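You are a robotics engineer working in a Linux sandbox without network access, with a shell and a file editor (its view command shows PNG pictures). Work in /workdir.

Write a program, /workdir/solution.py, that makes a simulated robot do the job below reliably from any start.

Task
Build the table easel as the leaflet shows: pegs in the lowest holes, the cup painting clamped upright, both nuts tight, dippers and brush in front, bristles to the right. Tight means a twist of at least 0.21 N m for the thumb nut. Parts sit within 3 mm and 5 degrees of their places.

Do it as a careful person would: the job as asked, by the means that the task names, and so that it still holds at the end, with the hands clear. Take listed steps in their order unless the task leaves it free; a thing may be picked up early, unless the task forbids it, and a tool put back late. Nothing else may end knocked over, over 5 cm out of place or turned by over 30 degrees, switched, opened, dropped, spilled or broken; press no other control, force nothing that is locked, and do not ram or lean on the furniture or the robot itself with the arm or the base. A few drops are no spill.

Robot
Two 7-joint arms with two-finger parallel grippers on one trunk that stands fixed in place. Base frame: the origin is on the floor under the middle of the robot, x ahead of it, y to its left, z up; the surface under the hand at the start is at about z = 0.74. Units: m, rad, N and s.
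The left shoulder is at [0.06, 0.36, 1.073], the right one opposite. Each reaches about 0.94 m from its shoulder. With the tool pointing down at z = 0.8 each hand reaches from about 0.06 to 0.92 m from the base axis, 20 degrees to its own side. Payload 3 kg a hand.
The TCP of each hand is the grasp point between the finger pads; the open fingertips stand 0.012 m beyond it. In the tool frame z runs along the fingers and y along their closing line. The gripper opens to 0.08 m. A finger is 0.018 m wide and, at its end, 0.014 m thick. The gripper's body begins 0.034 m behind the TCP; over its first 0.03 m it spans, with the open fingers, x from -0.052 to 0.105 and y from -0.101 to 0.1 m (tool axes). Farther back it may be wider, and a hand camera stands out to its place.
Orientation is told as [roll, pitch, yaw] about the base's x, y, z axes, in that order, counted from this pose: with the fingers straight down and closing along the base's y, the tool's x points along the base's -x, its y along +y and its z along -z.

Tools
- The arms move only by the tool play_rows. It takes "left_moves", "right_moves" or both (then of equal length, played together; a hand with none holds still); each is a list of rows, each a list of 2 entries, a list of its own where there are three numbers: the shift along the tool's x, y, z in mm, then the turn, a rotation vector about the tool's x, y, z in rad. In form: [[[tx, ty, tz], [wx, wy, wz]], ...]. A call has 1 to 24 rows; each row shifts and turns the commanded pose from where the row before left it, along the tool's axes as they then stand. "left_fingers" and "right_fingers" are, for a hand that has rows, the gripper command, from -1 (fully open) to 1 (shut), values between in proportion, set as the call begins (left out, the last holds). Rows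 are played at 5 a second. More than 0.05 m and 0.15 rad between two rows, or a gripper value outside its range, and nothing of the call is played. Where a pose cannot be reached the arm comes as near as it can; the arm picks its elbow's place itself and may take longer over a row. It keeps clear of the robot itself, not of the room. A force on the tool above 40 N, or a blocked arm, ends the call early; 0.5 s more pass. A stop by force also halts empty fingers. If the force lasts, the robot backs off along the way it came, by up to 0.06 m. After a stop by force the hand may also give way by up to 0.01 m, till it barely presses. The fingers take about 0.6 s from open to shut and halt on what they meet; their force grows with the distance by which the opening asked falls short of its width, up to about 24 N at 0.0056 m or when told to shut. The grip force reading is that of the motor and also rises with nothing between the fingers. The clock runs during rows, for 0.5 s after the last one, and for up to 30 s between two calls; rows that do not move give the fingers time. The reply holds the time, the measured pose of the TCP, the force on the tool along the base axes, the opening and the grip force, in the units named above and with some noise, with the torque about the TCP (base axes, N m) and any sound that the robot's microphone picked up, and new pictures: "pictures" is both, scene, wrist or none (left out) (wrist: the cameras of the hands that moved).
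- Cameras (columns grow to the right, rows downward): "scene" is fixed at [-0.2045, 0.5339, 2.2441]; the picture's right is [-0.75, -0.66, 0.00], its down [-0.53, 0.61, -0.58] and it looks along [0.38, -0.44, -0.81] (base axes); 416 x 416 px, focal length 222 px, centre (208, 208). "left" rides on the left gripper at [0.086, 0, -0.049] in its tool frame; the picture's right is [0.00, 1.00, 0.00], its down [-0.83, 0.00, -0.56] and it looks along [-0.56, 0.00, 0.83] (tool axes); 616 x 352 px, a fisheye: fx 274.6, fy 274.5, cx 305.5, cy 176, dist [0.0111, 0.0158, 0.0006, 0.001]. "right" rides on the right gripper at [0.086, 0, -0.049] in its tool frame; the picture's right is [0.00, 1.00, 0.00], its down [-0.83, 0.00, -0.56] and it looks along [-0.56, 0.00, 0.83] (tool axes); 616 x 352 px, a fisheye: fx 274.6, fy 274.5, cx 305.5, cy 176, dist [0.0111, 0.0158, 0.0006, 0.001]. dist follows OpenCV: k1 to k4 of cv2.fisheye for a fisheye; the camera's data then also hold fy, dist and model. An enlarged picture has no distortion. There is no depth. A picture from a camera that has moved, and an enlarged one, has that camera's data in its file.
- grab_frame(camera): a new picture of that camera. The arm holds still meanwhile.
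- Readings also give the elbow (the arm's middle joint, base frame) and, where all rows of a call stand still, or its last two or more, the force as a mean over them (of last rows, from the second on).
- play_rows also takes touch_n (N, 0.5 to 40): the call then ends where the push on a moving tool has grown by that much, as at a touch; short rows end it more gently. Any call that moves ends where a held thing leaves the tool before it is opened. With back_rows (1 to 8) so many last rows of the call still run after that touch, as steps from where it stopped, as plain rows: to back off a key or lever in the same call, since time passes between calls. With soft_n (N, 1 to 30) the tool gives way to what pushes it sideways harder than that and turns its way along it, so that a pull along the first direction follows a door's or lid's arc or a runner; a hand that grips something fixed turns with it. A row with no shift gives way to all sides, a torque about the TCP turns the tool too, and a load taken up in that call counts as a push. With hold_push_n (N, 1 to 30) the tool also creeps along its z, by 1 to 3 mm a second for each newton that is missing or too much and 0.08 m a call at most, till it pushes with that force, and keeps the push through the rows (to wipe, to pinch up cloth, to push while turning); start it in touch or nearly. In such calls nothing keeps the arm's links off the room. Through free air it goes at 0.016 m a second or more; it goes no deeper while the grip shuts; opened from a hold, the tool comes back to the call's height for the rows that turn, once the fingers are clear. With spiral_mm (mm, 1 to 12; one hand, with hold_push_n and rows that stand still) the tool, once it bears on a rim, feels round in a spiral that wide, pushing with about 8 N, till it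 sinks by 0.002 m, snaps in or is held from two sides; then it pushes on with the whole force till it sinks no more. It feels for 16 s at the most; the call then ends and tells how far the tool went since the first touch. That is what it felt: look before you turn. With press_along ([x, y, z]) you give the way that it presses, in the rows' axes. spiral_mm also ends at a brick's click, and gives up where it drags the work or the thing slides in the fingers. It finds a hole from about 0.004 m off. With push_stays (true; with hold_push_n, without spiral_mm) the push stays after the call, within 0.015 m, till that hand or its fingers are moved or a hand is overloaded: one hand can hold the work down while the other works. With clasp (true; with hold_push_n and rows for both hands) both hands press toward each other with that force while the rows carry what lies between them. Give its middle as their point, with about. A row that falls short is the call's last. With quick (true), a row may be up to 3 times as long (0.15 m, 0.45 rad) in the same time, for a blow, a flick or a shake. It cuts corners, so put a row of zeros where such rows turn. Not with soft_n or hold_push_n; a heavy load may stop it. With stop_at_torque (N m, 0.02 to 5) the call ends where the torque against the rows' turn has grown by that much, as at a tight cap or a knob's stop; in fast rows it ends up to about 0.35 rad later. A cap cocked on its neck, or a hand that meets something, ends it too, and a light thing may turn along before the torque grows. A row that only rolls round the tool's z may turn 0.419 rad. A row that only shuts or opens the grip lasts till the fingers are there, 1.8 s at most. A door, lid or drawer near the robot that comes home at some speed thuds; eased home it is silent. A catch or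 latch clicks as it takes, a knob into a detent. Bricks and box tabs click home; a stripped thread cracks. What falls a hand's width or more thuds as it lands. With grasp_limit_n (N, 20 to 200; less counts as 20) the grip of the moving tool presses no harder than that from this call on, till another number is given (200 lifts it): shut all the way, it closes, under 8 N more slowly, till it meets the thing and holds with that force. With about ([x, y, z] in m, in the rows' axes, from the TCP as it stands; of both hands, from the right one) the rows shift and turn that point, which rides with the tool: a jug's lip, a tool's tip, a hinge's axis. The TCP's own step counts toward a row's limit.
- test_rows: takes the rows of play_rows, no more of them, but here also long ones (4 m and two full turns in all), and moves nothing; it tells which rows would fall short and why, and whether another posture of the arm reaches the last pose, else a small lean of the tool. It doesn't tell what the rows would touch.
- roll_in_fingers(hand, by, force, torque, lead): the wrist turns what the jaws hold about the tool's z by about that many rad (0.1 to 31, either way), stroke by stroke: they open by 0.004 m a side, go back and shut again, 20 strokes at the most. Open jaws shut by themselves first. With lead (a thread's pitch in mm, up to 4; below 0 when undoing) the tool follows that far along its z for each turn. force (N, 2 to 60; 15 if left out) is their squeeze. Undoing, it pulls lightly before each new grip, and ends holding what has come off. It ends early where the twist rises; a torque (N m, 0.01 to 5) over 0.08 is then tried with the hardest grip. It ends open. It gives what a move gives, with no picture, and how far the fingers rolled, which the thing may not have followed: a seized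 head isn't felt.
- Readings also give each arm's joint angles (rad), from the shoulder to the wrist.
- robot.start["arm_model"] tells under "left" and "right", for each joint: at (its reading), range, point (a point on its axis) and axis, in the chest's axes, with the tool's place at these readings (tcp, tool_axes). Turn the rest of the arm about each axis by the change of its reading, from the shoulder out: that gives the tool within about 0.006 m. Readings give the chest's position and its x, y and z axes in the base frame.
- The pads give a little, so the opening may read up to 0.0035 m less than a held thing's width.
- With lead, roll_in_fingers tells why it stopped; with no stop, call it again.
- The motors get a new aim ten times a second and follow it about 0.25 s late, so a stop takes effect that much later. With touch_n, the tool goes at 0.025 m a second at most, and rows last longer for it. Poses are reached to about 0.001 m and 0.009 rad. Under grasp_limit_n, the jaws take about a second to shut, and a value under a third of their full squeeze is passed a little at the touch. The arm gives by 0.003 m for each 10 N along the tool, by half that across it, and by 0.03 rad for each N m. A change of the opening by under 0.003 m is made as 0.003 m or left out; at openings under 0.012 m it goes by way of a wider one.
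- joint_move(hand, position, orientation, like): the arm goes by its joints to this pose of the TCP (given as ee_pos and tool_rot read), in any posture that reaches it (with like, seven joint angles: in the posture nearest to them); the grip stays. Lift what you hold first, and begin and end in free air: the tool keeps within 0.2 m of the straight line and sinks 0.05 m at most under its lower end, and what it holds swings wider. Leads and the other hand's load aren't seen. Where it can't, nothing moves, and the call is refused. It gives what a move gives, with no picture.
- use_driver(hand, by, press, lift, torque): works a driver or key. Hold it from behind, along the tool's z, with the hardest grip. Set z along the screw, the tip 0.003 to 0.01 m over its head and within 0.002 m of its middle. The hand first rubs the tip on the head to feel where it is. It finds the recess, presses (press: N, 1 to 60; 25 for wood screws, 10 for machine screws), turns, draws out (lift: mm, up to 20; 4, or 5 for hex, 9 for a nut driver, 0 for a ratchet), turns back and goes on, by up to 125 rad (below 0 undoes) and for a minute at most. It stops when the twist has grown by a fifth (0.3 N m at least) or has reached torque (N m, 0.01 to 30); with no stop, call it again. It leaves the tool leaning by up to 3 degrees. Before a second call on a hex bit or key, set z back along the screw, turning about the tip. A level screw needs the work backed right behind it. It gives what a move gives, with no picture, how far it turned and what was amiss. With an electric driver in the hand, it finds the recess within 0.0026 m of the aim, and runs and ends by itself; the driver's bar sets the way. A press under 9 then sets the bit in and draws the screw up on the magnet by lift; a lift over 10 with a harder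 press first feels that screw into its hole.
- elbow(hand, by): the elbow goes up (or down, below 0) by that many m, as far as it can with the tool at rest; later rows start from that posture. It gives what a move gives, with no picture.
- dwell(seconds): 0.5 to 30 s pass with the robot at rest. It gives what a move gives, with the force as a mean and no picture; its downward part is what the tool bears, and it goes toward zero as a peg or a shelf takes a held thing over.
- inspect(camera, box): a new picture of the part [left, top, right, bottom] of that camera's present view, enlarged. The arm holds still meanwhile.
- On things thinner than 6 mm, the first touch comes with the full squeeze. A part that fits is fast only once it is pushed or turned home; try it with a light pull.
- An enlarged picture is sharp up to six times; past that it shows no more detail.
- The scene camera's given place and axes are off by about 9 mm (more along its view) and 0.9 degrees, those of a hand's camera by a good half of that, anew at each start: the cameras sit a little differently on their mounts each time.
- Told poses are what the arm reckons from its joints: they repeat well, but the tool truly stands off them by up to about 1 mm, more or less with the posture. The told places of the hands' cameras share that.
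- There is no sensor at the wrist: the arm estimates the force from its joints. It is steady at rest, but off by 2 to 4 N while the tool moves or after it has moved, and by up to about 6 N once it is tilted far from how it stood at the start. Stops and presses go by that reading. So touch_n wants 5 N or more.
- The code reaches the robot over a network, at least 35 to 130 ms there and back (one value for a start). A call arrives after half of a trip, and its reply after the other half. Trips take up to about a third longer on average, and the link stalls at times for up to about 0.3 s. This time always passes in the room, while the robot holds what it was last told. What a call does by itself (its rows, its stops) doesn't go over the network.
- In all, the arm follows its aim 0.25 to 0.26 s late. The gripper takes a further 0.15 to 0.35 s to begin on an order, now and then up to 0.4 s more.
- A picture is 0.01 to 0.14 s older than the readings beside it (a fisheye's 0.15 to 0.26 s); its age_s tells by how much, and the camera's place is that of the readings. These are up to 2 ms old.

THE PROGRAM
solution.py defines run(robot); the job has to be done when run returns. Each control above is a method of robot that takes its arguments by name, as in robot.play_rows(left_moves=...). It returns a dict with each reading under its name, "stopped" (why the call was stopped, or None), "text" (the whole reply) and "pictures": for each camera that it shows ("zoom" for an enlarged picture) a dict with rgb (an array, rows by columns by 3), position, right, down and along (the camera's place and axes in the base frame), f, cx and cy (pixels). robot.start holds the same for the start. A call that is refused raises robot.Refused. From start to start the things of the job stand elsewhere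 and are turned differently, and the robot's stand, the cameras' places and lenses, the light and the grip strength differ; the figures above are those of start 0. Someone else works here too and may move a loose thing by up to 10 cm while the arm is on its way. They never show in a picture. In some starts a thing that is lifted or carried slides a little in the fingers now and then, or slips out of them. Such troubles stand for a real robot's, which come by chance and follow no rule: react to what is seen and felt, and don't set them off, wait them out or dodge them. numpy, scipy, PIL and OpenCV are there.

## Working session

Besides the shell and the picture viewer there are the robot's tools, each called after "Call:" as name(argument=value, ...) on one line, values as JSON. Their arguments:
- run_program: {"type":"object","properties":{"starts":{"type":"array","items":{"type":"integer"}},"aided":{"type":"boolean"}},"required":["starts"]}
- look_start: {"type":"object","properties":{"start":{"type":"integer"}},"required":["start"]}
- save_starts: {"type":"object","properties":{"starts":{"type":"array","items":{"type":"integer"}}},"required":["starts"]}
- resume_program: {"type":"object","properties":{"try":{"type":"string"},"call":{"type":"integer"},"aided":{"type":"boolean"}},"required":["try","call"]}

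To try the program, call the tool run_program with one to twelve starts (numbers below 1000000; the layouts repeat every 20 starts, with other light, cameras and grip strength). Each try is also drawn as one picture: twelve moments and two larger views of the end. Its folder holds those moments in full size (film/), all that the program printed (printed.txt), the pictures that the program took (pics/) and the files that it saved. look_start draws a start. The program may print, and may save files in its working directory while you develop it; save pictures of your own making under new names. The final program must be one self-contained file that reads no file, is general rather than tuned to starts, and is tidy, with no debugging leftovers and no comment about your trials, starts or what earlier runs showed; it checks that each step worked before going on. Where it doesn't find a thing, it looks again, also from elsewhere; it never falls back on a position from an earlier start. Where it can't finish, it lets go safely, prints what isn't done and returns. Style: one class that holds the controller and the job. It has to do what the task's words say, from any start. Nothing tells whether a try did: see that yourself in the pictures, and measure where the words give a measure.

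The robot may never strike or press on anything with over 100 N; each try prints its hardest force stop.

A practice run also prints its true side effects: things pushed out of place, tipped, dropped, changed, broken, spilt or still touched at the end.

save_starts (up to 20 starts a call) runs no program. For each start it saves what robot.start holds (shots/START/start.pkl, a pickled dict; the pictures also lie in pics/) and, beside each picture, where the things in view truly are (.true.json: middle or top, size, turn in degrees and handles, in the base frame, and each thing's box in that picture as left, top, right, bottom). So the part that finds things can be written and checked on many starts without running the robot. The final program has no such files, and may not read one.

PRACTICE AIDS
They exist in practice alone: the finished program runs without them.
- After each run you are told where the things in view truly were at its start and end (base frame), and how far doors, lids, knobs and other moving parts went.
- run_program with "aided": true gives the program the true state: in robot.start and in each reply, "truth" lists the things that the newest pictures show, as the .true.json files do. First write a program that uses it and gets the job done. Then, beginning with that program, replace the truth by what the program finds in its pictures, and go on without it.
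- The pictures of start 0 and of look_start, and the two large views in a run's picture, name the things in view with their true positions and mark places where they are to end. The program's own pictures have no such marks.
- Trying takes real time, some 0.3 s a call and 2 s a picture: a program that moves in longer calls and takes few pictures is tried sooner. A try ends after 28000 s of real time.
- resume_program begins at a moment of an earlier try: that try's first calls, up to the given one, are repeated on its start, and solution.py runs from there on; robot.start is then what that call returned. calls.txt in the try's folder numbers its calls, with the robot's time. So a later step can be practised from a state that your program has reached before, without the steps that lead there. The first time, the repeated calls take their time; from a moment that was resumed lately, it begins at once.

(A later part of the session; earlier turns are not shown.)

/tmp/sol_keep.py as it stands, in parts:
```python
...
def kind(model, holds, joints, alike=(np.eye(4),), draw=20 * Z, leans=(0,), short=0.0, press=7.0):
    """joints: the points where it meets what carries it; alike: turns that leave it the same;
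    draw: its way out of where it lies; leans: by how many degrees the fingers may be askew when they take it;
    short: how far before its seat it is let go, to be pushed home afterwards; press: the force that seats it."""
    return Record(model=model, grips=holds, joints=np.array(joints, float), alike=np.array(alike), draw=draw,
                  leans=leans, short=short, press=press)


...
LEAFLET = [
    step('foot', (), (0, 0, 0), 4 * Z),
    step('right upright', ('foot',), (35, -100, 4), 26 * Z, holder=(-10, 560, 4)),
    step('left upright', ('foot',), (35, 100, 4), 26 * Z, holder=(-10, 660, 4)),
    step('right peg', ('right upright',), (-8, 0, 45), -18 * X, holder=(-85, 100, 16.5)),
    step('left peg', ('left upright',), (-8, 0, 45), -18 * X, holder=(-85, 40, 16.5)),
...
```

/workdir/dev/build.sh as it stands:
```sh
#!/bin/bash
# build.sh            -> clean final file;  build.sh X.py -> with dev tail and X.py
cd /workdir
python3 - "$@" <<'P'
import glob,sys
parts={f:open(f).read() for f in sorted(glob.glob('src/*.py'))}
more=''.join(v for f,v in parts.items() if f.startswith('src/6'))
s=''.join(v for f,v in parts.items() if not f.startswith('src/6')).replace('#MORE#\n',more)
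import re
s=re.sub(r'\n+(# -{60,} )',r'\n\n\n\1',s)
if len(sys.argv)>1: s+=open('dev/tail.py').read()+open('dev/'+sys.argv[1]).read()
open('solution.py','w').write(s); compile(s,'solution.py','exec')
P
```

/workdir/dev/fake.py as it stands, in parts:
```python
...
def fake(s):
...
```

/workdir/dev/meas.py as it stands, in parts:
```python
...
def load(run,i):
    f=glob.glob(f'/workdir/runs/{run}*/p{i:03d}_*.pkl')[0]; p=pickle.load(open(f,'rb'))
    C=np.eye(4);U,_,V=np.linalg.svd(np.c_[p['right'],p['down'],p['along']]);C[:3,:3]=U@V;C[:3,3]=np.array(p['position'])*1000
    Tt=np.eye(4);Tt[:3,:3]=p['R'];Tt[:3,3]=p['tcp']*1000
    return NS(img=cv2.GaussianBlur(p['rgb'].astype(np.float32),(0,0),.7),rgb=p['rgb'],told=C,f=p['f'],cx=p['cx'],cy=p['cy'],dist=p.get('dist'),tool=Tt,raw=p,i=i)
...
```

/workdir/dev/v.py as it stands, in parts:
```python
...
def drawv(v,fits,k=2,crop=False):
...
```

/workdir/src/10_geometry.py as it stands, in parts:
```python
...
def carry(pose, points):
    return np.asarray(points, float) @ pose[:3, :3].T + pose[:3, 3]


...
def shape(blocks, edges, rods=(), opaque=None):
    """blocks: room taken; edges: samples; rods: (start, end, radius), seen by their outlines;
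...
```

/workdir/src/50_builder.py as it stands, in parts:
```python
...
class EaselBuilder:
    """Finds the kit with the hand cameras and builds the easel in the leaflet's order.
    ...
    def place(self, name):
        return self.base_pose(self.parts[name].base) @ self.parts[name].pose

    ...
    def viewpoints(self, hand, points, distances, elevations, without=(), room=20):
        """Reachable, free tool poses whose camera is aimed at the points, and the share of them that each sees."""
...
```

Call:
resume_program(try="014_start3", call=50)

```text
start 3: the program ran to its end; ended at 138 s after 20 calls; force stops 0; side effects: easel mast1 is still touched; picture: runs/015_start3/film.png
truly, at the start (base frame, m): easel foot middle [0.693, -0.003, 0.771], turned 88.0 degrees; easel upright middle [0.889, 0.367, 0.877], turned -91.0 degrees; ledge peg middle [0.808, -0.192, 0.768], turned -91.0 degrees; thick washer middle [0.806, -0.322, 0.763], turned -91.0 degrees; small steel dipper middle [0.721, -0.321, 0.767], turned -91.0 degrees; easel upright middle [0.887, 0.267, 0.877], turned -91.0 degrees; ledge peg middle [0.807, -0.252, 0.768], turned -91.0 degrees; thick washer middle [0.806, -0.382, 0.763], turned -91.0 degrees; small steel dipper middle [0.721, -0.381, 0.767], turned -91.0 degrees; dark easel ledge middle [0.599, 0.353, 0.76], turned -87.0 degrees; small cup painting middle [0.891, -0.293, 0.817], turned -91.0 degrees; easel clamp bar middle [0.745, 0.331, 0.761], turned 85.0 degrees; easel head rail middle [0.821, 0.303, 0.758], turned -91.0 degrees; black study brush middle [0.642, -0.28, 0.768], turned -91.0 degrees; thumb nut middle [0.706, -0.18, 0.76], turned 99.0 degrees; thumb nut middle [0.708, -0.258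, 0.76], turned -137.0 degrees
truly, at the end (base frame, m): easel foot middle [0.68, -0.002, 0.771], turned -61.0 degrees; easel upright middle [0.889, 0.367, 0.877], turned -91.0 degrees; ledge peg middle [0.808, -0.192, 0.768], turned -91.0 degrees; thick washer middle [0.806, -0.322, 0.763], turned -91.0 degrees; small steel dipper middle [0.721, -0.321, 0.767], turned -91.0 degrees; easel upright middle [0.759, -0.072, 0.913], turned -61.0 degrees; ledge peg middle [0.807, -0.252, 0.768], turned -91.0 degrees; thick washer middle [0.805, -0.382, 0.763], turned -91.0 degrees; small steel dipper middle [0.721, -0.381, 0.767], turned -91.0 degrees; dark easel ledge middle [0.599, 0.353, 0.76], turned -87.0 degrees; small cup painting middle [0.891, -0.293, 0.817], turned -91.0 degrees; easel clamp bar middle [0.745, 0.331, 0.761], turned 85.0 degrees; easel head rail middle [0.821, 0.303, 0.758], turned -91.0 degrees; black study brush middle [0.642, -0.28, 0.768], turned -91.0 degrees; thumb nut middle [0.706, -0.18, 0.76], turned 99.0 degrees; thumb nut middle [0.708, -0.258, 0.76], turned -137.0 degrees
700, -33, 1020)] left tcp [ 760.  -69. 1008.] tw 108 lean 0.67 elbow [ 280.  169. 1221.] side 1 q [ 0.75  0.85 -0.13  1.11 -0.76  1.    1.55] t 122.0 dq 0.05
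[61]    play left {} to [760.08 -69.64 992.82] err [0.62 0.44 0.98] [-2.91  2.37 -2.82] F [ 0.  -1.  -0.4] w 24.0
[63]    went [(460, -360, 1103), (546, -296, 1020)] right tcp [ 704. -275.  890.] tw 30 lean 0.65 elbow [ 287. -357. 1308.] side 20 q [ 0.01  0.51 -0.01  1.9   1.04  0.82 -2.07] t 129.3 dq 0.16
[66]    went [(704, -275, 890), (690, -290, 891)] right tcp [ 759. -283.  890.] tw 51 lean 0.66 elbow [ 331. -390. 1253.] side -7 q [-0.15  0.73  0.14  1.53  0.74  1.05 -2.04] t 132.0 dq 0.02
[67]    fit v18 UPRIGHT score 0.74 n 108 change [ 4.06  4.05  2.1  -0.06 -0.91 -0.26]
[67]    fit v19 UPRIGHT score 0.80 n 109 change [ 2.27  3.96  2.3   0.75 -1.23 -0.04]
[67]    fit v18 FOOT score 0.85 n 259 change [ 1.32  1.82  0.85  0.11 -0.38  0.17]
[67]    fit v19 FOOT score 0.86 n 329 change [-0.57  1.07  1.45  0.22 -0.32  0.21]
[67]    obs right upright [759.31 -67.57 795.1 ] [-0.29 -0.45 29.52]
[67]    obs foot [679.35  -0.89 752.71] [-0.06 -0.13 29.64]
[68]    play left {} to [760.98 -71.87 985.49] err [0.02 0.37 0.31] [-0.61 -5.57 -6.24] F [ 2.8 -0.9  0.9] w 24.0
[69]    >> play_rows stopped in row 9 (left hand): the force on the tool changed by as much as was asked; the commanded pose now lies on the row's line, as far along as the tool got
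[69]    STOP stopped in row 9 (left hand): the force on the tool changed by as much as was asked; the commanded pose now lies on the row's line, as far along as the tool got
[69]    play left {'touch_n': 6} to [761.   -71.87 976.49] err [0.2  0.37 5.51] [-1.32 -6.56 -6.95] F [ 2.9 -0.2  0.7] w 24.0
[70]    play left {} to [760.97 -71.87 991.49] err [-0.17  0.17 -0.29] [-1.18  3.38  2.35] F [ 2.1 -1.   0.2] w 24.0
[70] Traceback (most recent call last):
  File "solution.py", line 1247, in steps
    for n in names: b.install(n, b.site if n == 'foot' else None)
                    ~~~~~~~~~^^^^^^^^^^^^^^^^^^^^^^^^^^^^^^^^^^^^
  File "solution.py", line 1203, in g
    r = f(self, *a, **k)
  File "solution.py", line 1156, in install
    self.put(name, plan.turn, site)
    ~~~~~~~~^^^^^^^^^^^^^^^^^^^^^^^
  File "solution.py", line 1203, in g
    r = f(self, *a, **k)
  File "solution.py", line 1144, in put
    raise RuntimeError(f'the {name} stopped {left:.0f} mm short')
RuntimeError: the right upright stopped 27 mm short

[70] === STATE crash robot time 137.8 real 114
```

```bash
cd /workdir; python3 dev/v.py 015 '[18,19]' 2 800; cp /tmp/a.png /tmp/b.png; python3 dev/v.py 015 '[18,19]' 2 800 nofit; python3 -c "
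import cv2,numpy as np
cv2.imwrite('/tmp/a.png',np.vstack([cv2.imread('/tmp/a.png'),cv2.imread('/tmp/b.png')]))"
```

```text
(no output)
```

View /tmp/a.png

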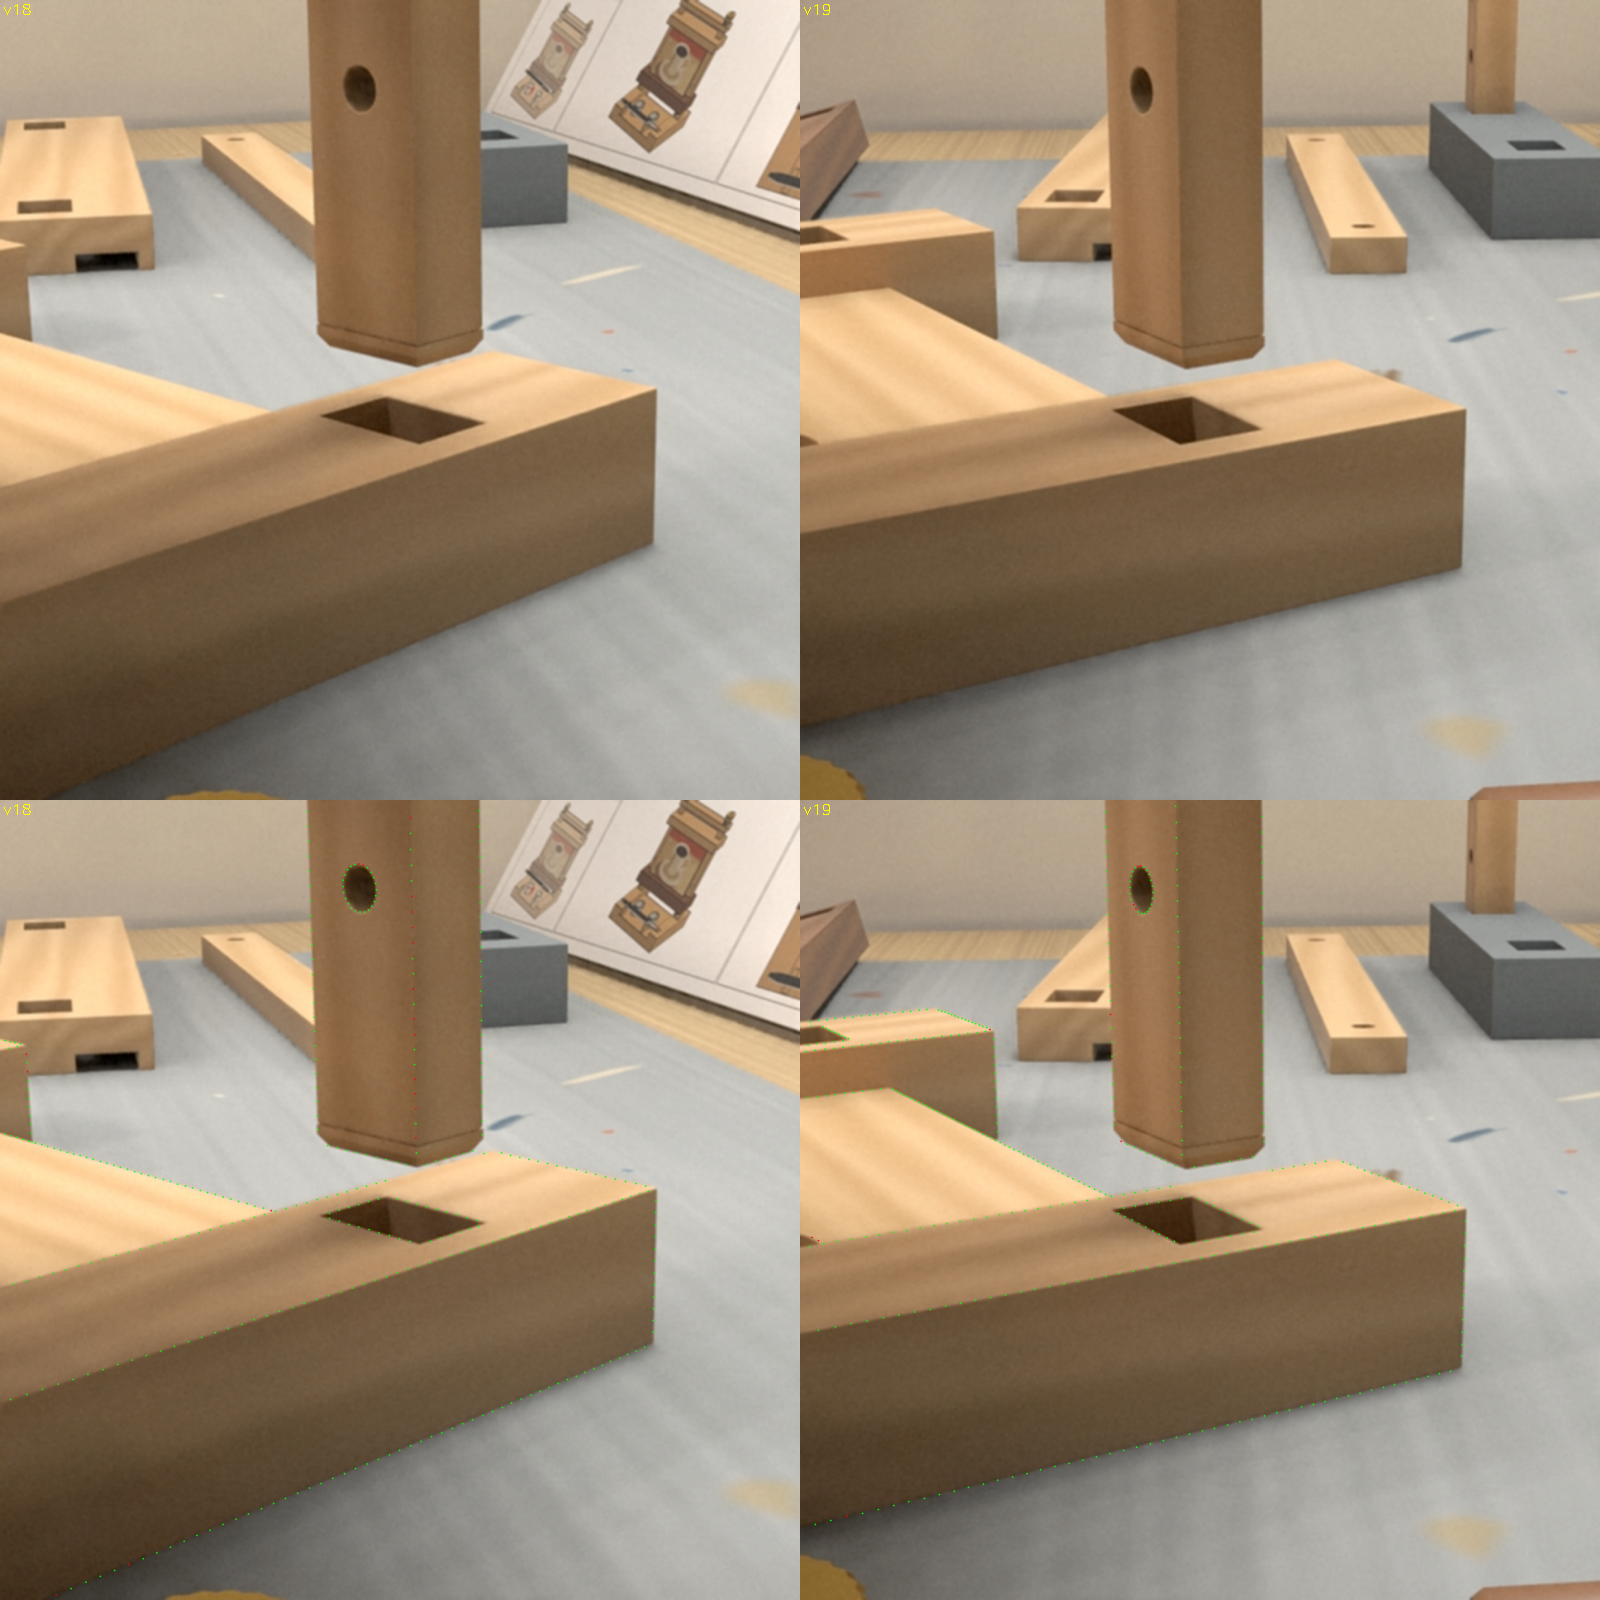

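```bash
cd /workdir; cat >> dev/fake.py <<'E'
def state(run,call):
    b=EaselBuilder.__new__(EaselBuilder);d,_,_=pickle.load(open(glob.glob(f'/workdir/runs/{run}*/state_{call:04d}.pkl')[0],'rb'));vars(b).update(d)
    for item in LEAFLET: vars(b.parts[item.name]).update(vars(item))
    return b
def lv(run,i):
    d=pickle.load(open(glob.glob(f'/workdir/runs/{run}*/v{i:03d}.pkl')[0],'rb'));v=Record(**d)
    v.image=d['image'].astype(np.float32)/255;return v
E
cat > /tmp/t.py <<'E'
exec(open('/workdir/dev/fake.py').read())
b=state('015',70);n='right upright'
pts=carry(b.place(n),b.parts[n].kind.joints)
for room in (20,5):
    tools,seen=b.viewpoints('right',pts,(170,240,320,400),(15,30,45,60),[n,'foot'],room)
    e=(tools@b.arms['right'].lens)[:,:3,3]-pts.mean(0);d=np.linalg.norm(e,axis=1)
    print(room,sorted(set((round(np.degrees(np.arctan2(-x[1],-x[0]))),round(np.degrees(np.arcsin(x[2]/k))),round(k)) for x,k,s in zip(e,d,seen) if s>.9)))
E
python3 /tmp/t.py; python3 - <<'E'
import sys; sys.argv=sys.argv[:1]
exec(open('/workdir/dev/v.py').read())
v=lv('015',18);im=drawv(v,[],5);H=im.shape[0];im=cv2.rotate(im,cv2.ROTATE_180)
k=H/800
cv2.imwrite('/tmp/a.png',np.hstack([im[int(280*k):int(460*k),int(300*k):int(510*k)],im[int(120*k):int(300*k),0:int(210*k)]]))
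print(v.f,np.linalg.norm(v.camera[:3,3]-v.fits[0]['pose'][:3,3]))
E
```

```text
20 [(60, 15, 400), (75, 15, 320), (75, 15, 400), (90, 15, 320), (90, 15, 400)]
5 [(60, 15, 320), (60, 15, 400), (75, 15, 320), (75, 15, 400), (90, 15, 320), (90, 15, 400), (90, 30, 400)]
1430.2 320.15547343316126
```

View /tmp/a.png

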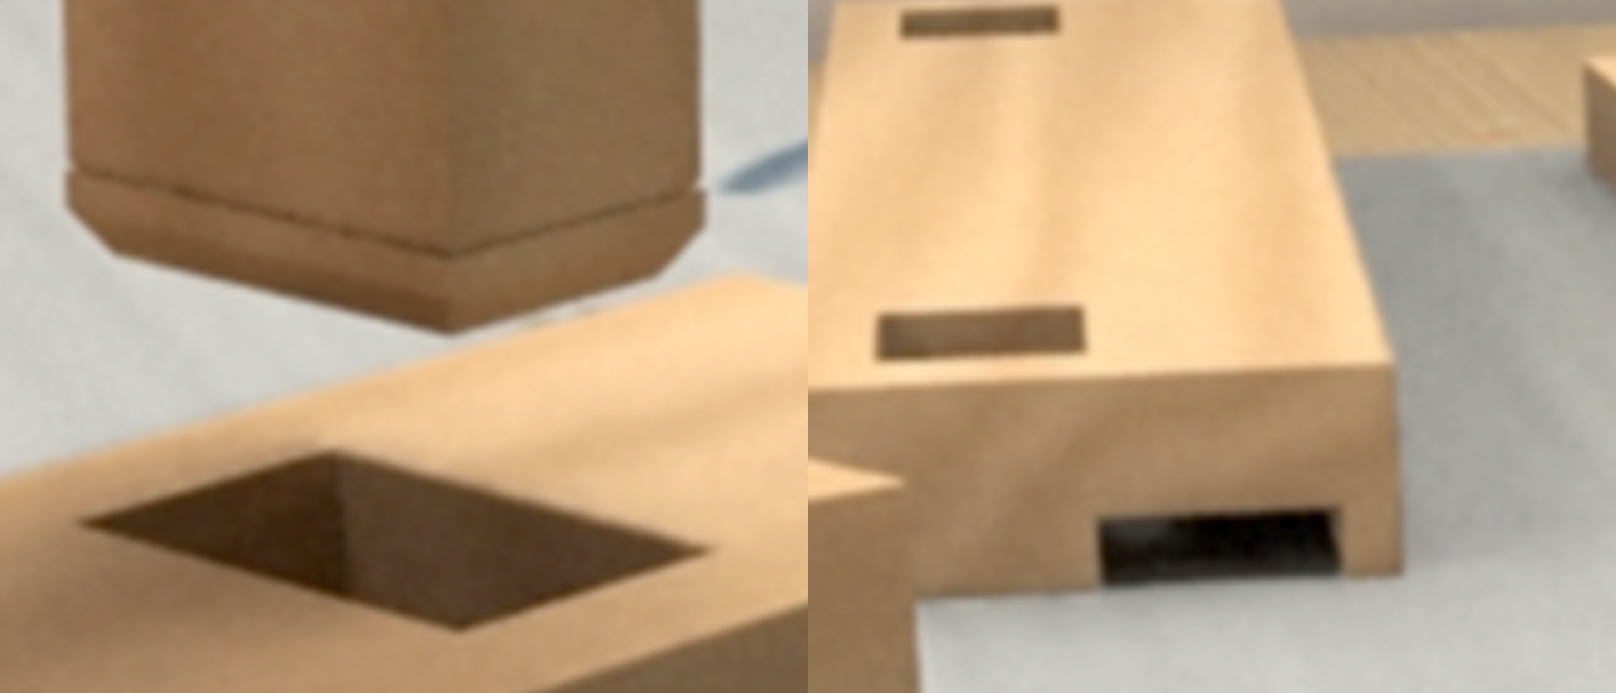

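```bash
cd /workdir; ls; ls src dev; wc -l src/*; cat src/10_geometry.py src/20_parts.py
```

```text
dev
pics
runs
shots
solution.py
src
start0
dev:
build.sh
e1.py
e2.py
e3.py
e4.py
e5.py
fake.py
hand.py
l.sh
meas.py
mk.sh
off.py
sheet.py
tail.py
v.py
x.py
xlib.py

src:
10_geometry.py
20_parts.py
30_vision.py
31_search.py
35_arm.py
37_kinds.py
50_builder.py
60_plan.py
62_handle.py
  165 src/10_geometry.py
   82 src/20_parts.py
  111 src/30_vision.py
   46 src/31_search.py
  134 src/35_arm.py
   85 src/37_kinds.py
  380 src/50_builder.py
   81 src/60_plan.py
   75 src/62_handle.py
 1159 total
import functools
import itertools
import time
from types import SimpleNamespace as Record

import cv2
import numpy as np
from scipy.ndimage import maximum_filter1d
from scipy.optimize import least_squares
from scipy.spatial.transform import Rotation

X, Y, Z = np.eye(3)


# ---------------------------------------------------------------- poses (4 x 4, mm)

def frame(position=(0, 0, 0), turn=(0, 0, 0)):
    """A pose from a position and a rotation vector or matrix."""
    pose = np.eye(4)
    pose[:3, :3] = turn if np.ndim(turn) == 2 else Rotation.from_rotvec(turn).as_matrix()
    pose[:3, 3] = position
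    return pose


def shift(x=0.0, y=0.0, z=0.0):
    return frame((x, y, z))


def spin(axis, degrees):
    return frame(turn=axis * np.radians(degrees))


def nudge(six):
    return frame(six[:3], six[3:])


def as_six(pose):
    return np.r_[pose[:3, 3], Rotation.from_matrix(pose[:3, :3]).as_rotvec()]


def inverse(pose):
    return frame(-pose[:3, :3].T @ pose[:3, 3], pose[:3, :3].T)


def adjoint(pose):
    """Turns a small motion in the pose's axes into the same motion in its parent's."""
    turn = pose[:3, :3]
    return np.block([[turn, np.cross(pose[:3, 3], turn.T).T], [np.zeros((3, 3)), turn]])


def carry(pose, points):
    return np.asarray(points, float) @ pose[:3, :3].T + pose[:3, 3]


def moved(pose, by):
    """The pose shifted along the base axes."""
    return frame(by) @ pose


def unit(vectors):
    return vectors / (np.linalg.norm(vectors, axis=-1, keepdims=True) + 1e-12)


def heading(pose):
    """Yaw in degrees, read from the pose's y axis."""
    return np.degrees(np.arctan2(-pose[0, 1], pose[1, 1]))


def angle(a, b):
    return np.degrees(np.arccos(np.clip(unit(a) @ unit(b), -1, 1)))


def wrapped(degrees):
    return (degrees + 180) % 360 - 180


def spread(mm, degrees):
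    """Standard deviations of a pose along and about its own axes."""
    return np.r_[np.broadcast_to(mm, 3), np.radians(np.broadcast_to(degrees, 3))]


# ---------------------------------------------------------------- shapes

def box(x0, x1, y0, y1, z0, z1):
    return np.sort(np.array([[x0, y0, z0], [x1, y1, z1]], float), axis=0)


def corners(block):
    return np.array(list(itertools.product(*block.T)))


def around(points, margin):
    return (points[:, None] + margin * np.vstack([np.eye(3), -np.eye(3)])).reshape(-1, 3)


def within(points, blocks):
    blocks = np.reshape(blocks, (-1, 2, 3))
    return ((points[:, None] > blocks[:, 0]) & (points[:, None] < blocks[:, 1])).all(2).any(1)


def hidden(points, eye, blocks):
    """Which points have one of the blocks between them and the eye."""
    ray = eye - points
    ray = np.where(np.abs(ray) < 1e-9, 1e-9, ray)[:, None]
    a, b = (blocks[:, 0] + 0.1 - points[:, None]) / ray, (blocks[:, 1] - 0.1 - points[:, None]) / ray
    enter, leave = np.minimum(a, b).max(2), np.maximum(a, b).min(2)
    return ((leave > np.maximum(enter, 0)) & (enter < 1)).any(1)


def line(start, end, step, normals=((0, 0, 0), (0, 0, 0))):
    """Edge samples: rows of point, tangent and the normals of the two faces that meet there."""
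    start, end = np.array(start, float), np.array(end, float)
    count = max(2, int(np.linalg.norm(end - start) / step))
    points = np.linspace(start, end, count + 2)[1:-1]
    return np.stack(np.broadcast_arrays(points, unit(end - start), *np.array(normals, float)), 1)


def ring(centre, radius, face, wall=False, count=40):
    """Samples of a circle that is seen from the side `face`; with `wall` also from outside."""
    face = np.array(face, float)
    turn = np.linspace(0, 2 * np.pi, count, endpoint=False)[:, None]
    out = np.cos(turn) * np.roll(face, 1) + np.sin(turn) * np.roll(face, 2)
    return np.stack(np.broadcast_arrays(centre + radius * out, np.cross(face, out), face,
                                        out if wall else face), 1)


def block_edges(blocks, cuts=(), step=2.5):
    """Samples of the creases of a body made of blocks with blocks cut out of it."""
    samples = []
    for block, axis, i, j in itertools.product([*blocks, *cuts], range(3), (0, 1), (0, 1)):
        ends = block.copy()
        ends[:, (axis + 1) % 3], ends[:, (axis + 2) % 3] = block[i, (axis + 1) % 3], block[j, (axis + 2) % 3]
        samples.append(line(*ends, step))
    samples = np.vstack(samples)
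    filled = 0
    for a, b in itertools.product((-0.05, 0.05), repeat=2):
        probe = samples[:, 0] + a * np.roll(samples[:, 1], 1, 1) + b * np.roll(samples[:, 1], 2, 1)
        filled = filled + (within(probe, blocks) & ~within(probe, cuts))
    return samples[filled % 2 == 1]


def shape(blocks, edges, rods=(), opaque=None):
    """blocks: room taken; edges: samples; rods: (start, end, radius), seen by their outlines;
    opaque: the blocks that hide the shape's own edges."""
    blocks = np.reshape(blocks, (-1, 2, 3))
    bounds = np.array([blocks[:, 0].min(0), blocks[:, 1].max(0)])
    return Record(blocks=blocks, edges=np.vstack(edges), rods=list(rods), bounds=bounds,
                  opaque=blocks if opaque is None else np.reshape(opaque, (-1, 2, 3)))


def seen_edges(model, eye):
    """Points and tangents of the model's edges that can be seen from the eye (model axes)."""
    edges = model.edges
    facing = np.einsum('nij,nj->ni', edges[:, 2:], unit(eye - edges[:, 0]))
    edges = [edges[(facing.max(1) > 0.05) | ~edges[:, 2].any(1)]]
    for start, end, radius in model.rods:
        along = unit(np.subtract(end, start))
        towards = eye - start - along * ((eye - start) @ along)
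        near = min(radius / np.linalg.norm(towards), 1)
        for side in (-1, 1):
            out = radius * (unit(towards) * near + side * np.cross(along, unit(towards)) * np.sqrt(1 - near ** 2))
            edges.append(line(start + out, end + out, max(0.7, np.linalg.norm(np.subtract(end, start)) / 40)))
    edges = np.vstack(edges)
    edges = edges[~hidden(edges[:, 0], eye, model.opaque)]
    return edges[:, 0], edges[:, 1]
# ---------------------------------------------------------------- the kit
# Part axes are the easel's: x to the back, y to the left, z up, origin under the middle.

def post(radius, z0, z1):
    return box(-radius, radius, -radius, radius, z0, z1)


def make_foot():
    blocks = [box(-80, 80, 80, 120, 0, 30), box(-80, 80, -80, -120, 0, 30), box(-80, 50, -80, 80, 0, 18),
              box(-79, -55, 68, 76, 18, 39), box(-79, -55, -49, -41, 18, 39)]
    cuts = [box(26.75, 43.25, side * 87.75, side * 112.25, 4, 30) for side in (1, -1)]
    cuts += [box(-72.3, -61.7, y - 4, y + 4, 34, 39) for y in (72, -45)]
    return shape(blocks, [block_edges(blocks, cuts)] + [ring((-30, y, 18), 18.9, Z) for y in (40, -40)])


def make_upright():
    wood = box(-8, 8, -12, 12, 0, 215)
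    edges = block_edges([wood])
    holes = [ring((8 * side, 0, z), 3.9, side * X, count=24) for side in (1, -1) for z in (45, 70, 95)]
    return shape([wood, post(3, 215, 243)], [edges[edges[:, 0, 2] < 210], *holes],
                 rods=[(216 * Z, 241 * Z, 2.9)], opaque=[wood])


def make_bar(width, height, holes_at, groove):
    body = box(-width / 2, width / 2, -122, 122, 0, height)
    holes = [box(holes_at - 8.55, holes_at + 8.55, side * 87.45, side * 112.55, 0, height) for side in (1, -1)]
    return shape([body], [block_edges([body], holes + [groove])])


def make_rail():
    body = box(-12, 12, -118, 118, 0, 12)
    holes = [ring((0, y, 6 + 6 * side), 3.5, side * Z, count=24) for y in (100, -100) for side in (1, -1)]
    return shape([body], [block_edges([body]), *holes])


def make_painting():
    body = box(-2, 2, -90, 90, 0, 130)
    return shape([body], [block_edges([body])])


def make_peg():
    return shape([box(-20, 0, -7, 7, -7, 7), box(0, 18, -4, 4, -4, 4)],
                 [ring((-20, 0, 0), 6, -X), ring((0, 0, 0), 7, X, True), ring((18, 0, 0), 3, X, True)],
                 rods=[(-19 * X, -1 * X, 7), (1 * X, 17 * X, 4)], opaque=[box(-20, 0, -5, 5, -5, 5)])


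def make_washer():
    return shape([post(11, 0, 3)], [ring(3 * Z, 11, Z, True, 60), ring(0 * Z, 11, -Z, True, 60),
                                    ring(3 * Z, 3.6, Z, count=20)], opaque=[])


def make_nut():
    return shape([post(14, 6, 16), post(8, 0, 6)],
                 [ring(16 * Z, 13, Z, True, 60), ring(6 * Z, 13.6, -Z, True, 60), ring(16 * Z, 3.4, Z, count=20)],
                 rods=[(7 * Z, 15 * Z, 13.8)], opaque=[])


def make_dipper():
    return shape([post(18, 0, 30)], [ring(30 * Z, 18, Z, True, 60), ring(30 * Z, 16.5, Z, count=60),
                                     ring(0 * Z, 18, -Z, True, 60)], rods=[(Z, 29 * Z, 18)], opaque=[])


def make_brush():
    ends = [line((-5, -110, 0), (5, -110, 0), 1), line((-4, -52, 4), (4, -52, 4), 1),
            line((-5, -94, 2), (5, -94, 2), 1), line((-2, 110, 0), (2, 110, 0), 1)]
    return shape([box(-5.5, 5.5, -110, 110, -4.5, 4.5)], ends, opaque=[],
                 rods=[(-50 * Y, 20 * Y, 4.5), (20 * Y, 90 * Y, 4.5)])


def make_tray():
    """The mat and the holders on it; the origin lies on the mat under the painting."""
    mat = box(-285, 35, -130, 730, -12, 0)
    holders = [box(-14, 14, -35, 35, 0, 21.5), box(-30, 10, 530, 690, 0, 28),
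               *(box(-85, -63, y - 12, y + 12, 0, 24) for y in (40, 100)),
               *(box(-265, -235, y - 4, y + 4, 0, 17) for y in (100, -30))]
    return shape([mat, *holders], [block_edges([mat], step=8), block_edges(holders)])


FOOT, UPRIGHT, PEG, PAINTING, RAIL = make_foot(), make_upright(), make_peg(), make_painting(), make_rail()
LEDGE = make_bar(54, 22, 11, box(-10.5, -1.5, -92.5, 92.5, 14, 22))
CLAMP = make_bar(49, 18, 8.5, box(-13, -4, -122, 122, 0, 6))
WASHER, NUT, DIPPER, BRUSH, TRAY = make_washer(), make_nut(), make_dipper(), make_brush(), make_tray()
```

```bash
cd /workdir; cat src/30_vision.py src/31_search.py
```

```text
# ---------------------------------------------------------------- pictures

def project(view, points):
    """Pixels of points given in the camera's axes."""
    if view.dist is None:
        flat = points[..., :2] / np.maximum(points[..., 2:], 1e-3)
    else:
        radius = np.linalg.norm(points[..., :2], axis=-1, keepdims=True) + 1e-9
        off_axis = np.arctan2(radius, points[..., 2:])
        flat = points[..., :2] / radius * off_axis * np.polyval([*view.dist[::-1], 1], off_axis ** 2)
    return flat * view.f + view.centre


def in_picture(view, pixels, border=3):
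    return ((pixels > border) & (pixels < np.array(view.image.shape[1::-1]) - 1 - border)).all(-1)


def sample(image, pixels):
    pixels = pixels.astype(np.float32)
    return cv2.remap(image, pixels[..., 0], pixels[..., 1], cv2.INTER_LINEAR, borderMode=cv2.BORDER_REPLICATE)


def outline(model, pose, view, cover):
    """The model's edges in a view: pixels, normals, and how far a change of pose moves each.
    cover: (pose, blocks) of what may stand in front."""
    eye = view.camera[:3, 3]
    points, tangents = seen_edges(model, carry(inverse(pose), eye))
    to_camera = inverse(view.camera) @ pose
    free = in_picture(view, project(view, carry(to_camera, points))) & (carry(to_camera, points)[:, 2] > 10)
    for place, blocks in [view.hand, *cover]:
        free &= ~hidden(carry(inverse(place) @ pose, points), carry(inverse(place), eye), blocks)
    points, tangents = points[free], tangents[free]
    pixels = project(view, carry(to_camera, points))

    def flow(motion):
        return (project(view, carry(to_camera, points + 1e-3 * motion)) - pixels) / 1e-3

    normals = unit(flow(tangents))[:, ::-1] * (1, -1)
    motions = [X, Y, Z] + [np.cross(axis, points) for axis in (X, Y, Z)]
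    return pixels, normals, np.stack([(flow(motion) * normals).sum(1) for motion in motions], 1)


def edge_profile(view, pixels, normals, reach):
    """Edge strength (0 to 1) at the crests along each normal, in half pixels from -reach to reach,
    and the exact offset of each crest."""
    steps = np.arange(-2 * reach - 2, 2 * reach + 3) / 2
    across = pixels[:, None] + normals[:, None] * steps[:, None]
    colour = np.mean([sample(view.image, across + k * (normals[:, None, ::-1] * (1, -1))) for k in (-2, -1, 0, 1, 2)], 0)
    slope = np.linalg.norm(colour[:, 2:] - colour[:, :-2], axis=2)
    before, here, after = slope[:, :-2], slope[:, 1:-1], slope[:, 2:]
    crest = (here >= before) & (here > after) & (here > 0.45 * maximum_filter1d(here, 11, axis=1))
    offset = steps[2:-2] + 0.25 * (before - after) / np.minimum(before - 2 * here + after, -1e-6)
    return np.where(crest, here ** 2 / (here ** 2 + view.grain ** 2), 0), offset


def widened(strength, offset, width):
    """For each place along the normals: the support of the best crest nearby, and where that lies."""
    count = strength.shape[1]
    support, target = np.zeros_like(strength), np.zeros_like(strength)
    for k in range(-min(int(5 * width), count - 1), min(int(5 * width), count - 1) + 1):
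        to, source = slice(max(0, -k), count - max(0, k)), slice(max(0, k), count - max(0, -k))
        value = strength[:, source] * np.exp(-0.5 * (k / 2 / width) ** 2)
        better = value > support[:, to]
        support[:, to][better], target[:, to][better] = value[better], offset[:, source][better]
    return support, target


def fit(model, guess, views, doubt, cover=(), search=True):
    """Lay the model on the edges in the views. guess and doubt (see spread) are the prior.
    Gives the pose, the share of its edges that were found, their count, and the pose's information."""
    rng = np.random.default_rng(0)
    state, prior = np.zeros(6), np.diag(1 / doubt ** 2)
    result = Record(pose=guess, score=0.0, count=0, information=prior)
    for stage in range(0 if search else 2, 5):
        parts = [(view, *outline(model, guess @ nudge(state), view, cover)) for view in views]
        parts = [part for part in parts if len(part[1])]
        if sum(len(part[1]) for part in parts) < 12:
            return result
        if stage < 2:
            thin = max(1, sum(len(part[1]) for part in parts) // 300)
            parts = [(view, *(column[::thin] for column in rest)) for view, *rest in parts]
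        gain = np.vstack([part[3] for part in parts])
        scatter = np.percentile(np.linalg.norm(gain * doubt, axis=1), 80)
        reach = int(np.clip((2.5, 0.8, 0, 0, 0)[stage] * scatter, 5, 90))
        strength, offset = map(np.vstack, zip(*(edge_profile(*part[:3], reach) for part in parts)))
        rows = np.arange(len(gain))

        def look_up(tables, changes):
            place = np.rint(2 * (changes @ gain.T + reach)).astype(int)
            inside = (place >= 0) & (place <= 4 * reach)
            return [table[rows, np.clip(place, 0, 4 * reach)] * inside for table in tables]

        def merit(support, changes):
            return look_up([support], changes)[0].mean(1) - 0.004 * (((state + changes) / doubt) ** 2).sum(1)

        changes, widths = np.zeros((1, 6)), [1.5, 1.0] if stage == 2 else [0.8]
        if stage < 2:
            widths = np.geomspace(max(1.5, reach / 10), 1.0, 4)
            changes = np.vstack([changes, rng.normal(size=(4000, 6)) * doubt * (1.1, 0.35)[stage]])
        for width, keep in zip(widths, (150, 60, 20, 8)):
            support, target = widened(strength, offset, width)
            changes = changes[np.argsort(-merit(support, changes))[:keep]]
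            for _ in range(3):
                weight, aim = look_up([support, target], changes)
                weight = weight / width ** 2
                information = np.einsum('hn,ni,nj->hij', weight, gain, gain, optimize=True) + prior
                changes = np.linalg.solve(information, ((weight * aim) @ gain - prior @ state)[..., None])[..., 0]
        best = np.argmax(merit(support, changes))
        state = state + changes[best]
    found = look_up([support], changes)[0][best]
    return Record(pose=guess @ nudge(state), score=found.mean(), count=len(found), information=information[best])


def edge_maps(view, low, size, cell, height, slack):
    """Seen from above on a level at that height: where edges of each of 8 directions run."""
    grid = np.stack(np.broadcast_arrays(*np.meshgrid(*(low[i] + cell * np.arange(size[i]) for i in (0, 1)),
                                                     indexing='ij'), height), -1)
    pixels = project(view, carry(inverse(view.camera), grid))
    plan = cv2.GaussianBlur(sample(view.image, pixels), (0, 0), 0.7)
    dx, dy = np.gradient(plan, axis=(0, 1))
    cosine, sine = (dx * dx - dy * dy).sum(2), 2 * (dx * dy).sum(2)
    power = np.hypot(cosine, sine) + (0.6 * view.grain) ** 2
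    seen, maps = in_picture(view, pixels), []
    for twice in np.arange(8) * np.pi / 4:
        match = np.clip(-(cosine * np.cos(twice) + sine * np.sin(twice)) / power, 0, 1) ** 3
        match = cv2.dilate(match.astype(np.float32), np.ones((slack, slack)))
        maps.append(np.where(seen, match - 0.5 * cv2.blur(match, (15, 15)), 0.15).astype(np.float32))
    return maps


def search(model, rest, yaws, view, centre, reach, count=6):
    """Likely poses of a model that lies as `rest`, turned by one of the yaws, within reach (x, y) of centre."""
    radius = np.linalg.norm(carry(rest, corners(model.bounds))[:, :2], axis=1).max()
    cell = 2.0 if radius > 60 else 0.8
    rim, span = int(radius / cell) + 2, (np.broadcast_to(reach, 2) / cell).astype(int) * 2
    low, maps = centre[:2] - (span / 2 + rim) * cell, {}
    best, best_yaw = np.zeros(span // 2, np.float32), np.zeros(span // 2)
    for yaw in yaws:
        pose = spin(Z, yaw) @ rest
        points, tangents = seen_edges(model, carry(inverse(moved(pose, centre * (1, 1, 0))), view.camera[:3, 3]))
        points, tangents = carry(pose, points), tangents @ pose[:3, :3].T
        level = np.flatnonzero(np.abs(tangents[:, 2]) < 0.5)
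        level = level[np.linspace(0, len(level) - 1, min(len(level), 160)).astype(int)]
        total = np.zeros_like(best)
        for (x, y, z), tangent in zip(points[level], tangents[level]):
            layer = round(z / (2 * cell)) * 2 * cell
            if layer not in maps:
                maps[layer] = edge_maps(view, low, span + 2 * rim, cell, layer, 3)
            i, j = rim + round(x / cell), rim + round(y / cell)
            direction = round(np.arctan2(tangent[1], tangent[0]) * 8 / np.pi) % 8
            total += maps[layer][direction][i:i + span[0]:2, j:j + span[1]:2]
        total /= max(len(level), 1)
        best_yaw[total > best] = yaw
        best = np.maximum(best, total)
    peaks = np.argwhere(best == cv2.dilate(best, np.ones((5, 5))))
    peaks = peaks[np.argsort(-best[tuple(peaks.T)])[:count]]
    return [shift(*(low + (rim + 2 * peak) * cell)) @ spin(Z, best_yaw[tuple(peak)]) @ rest for peak in peaks]
```

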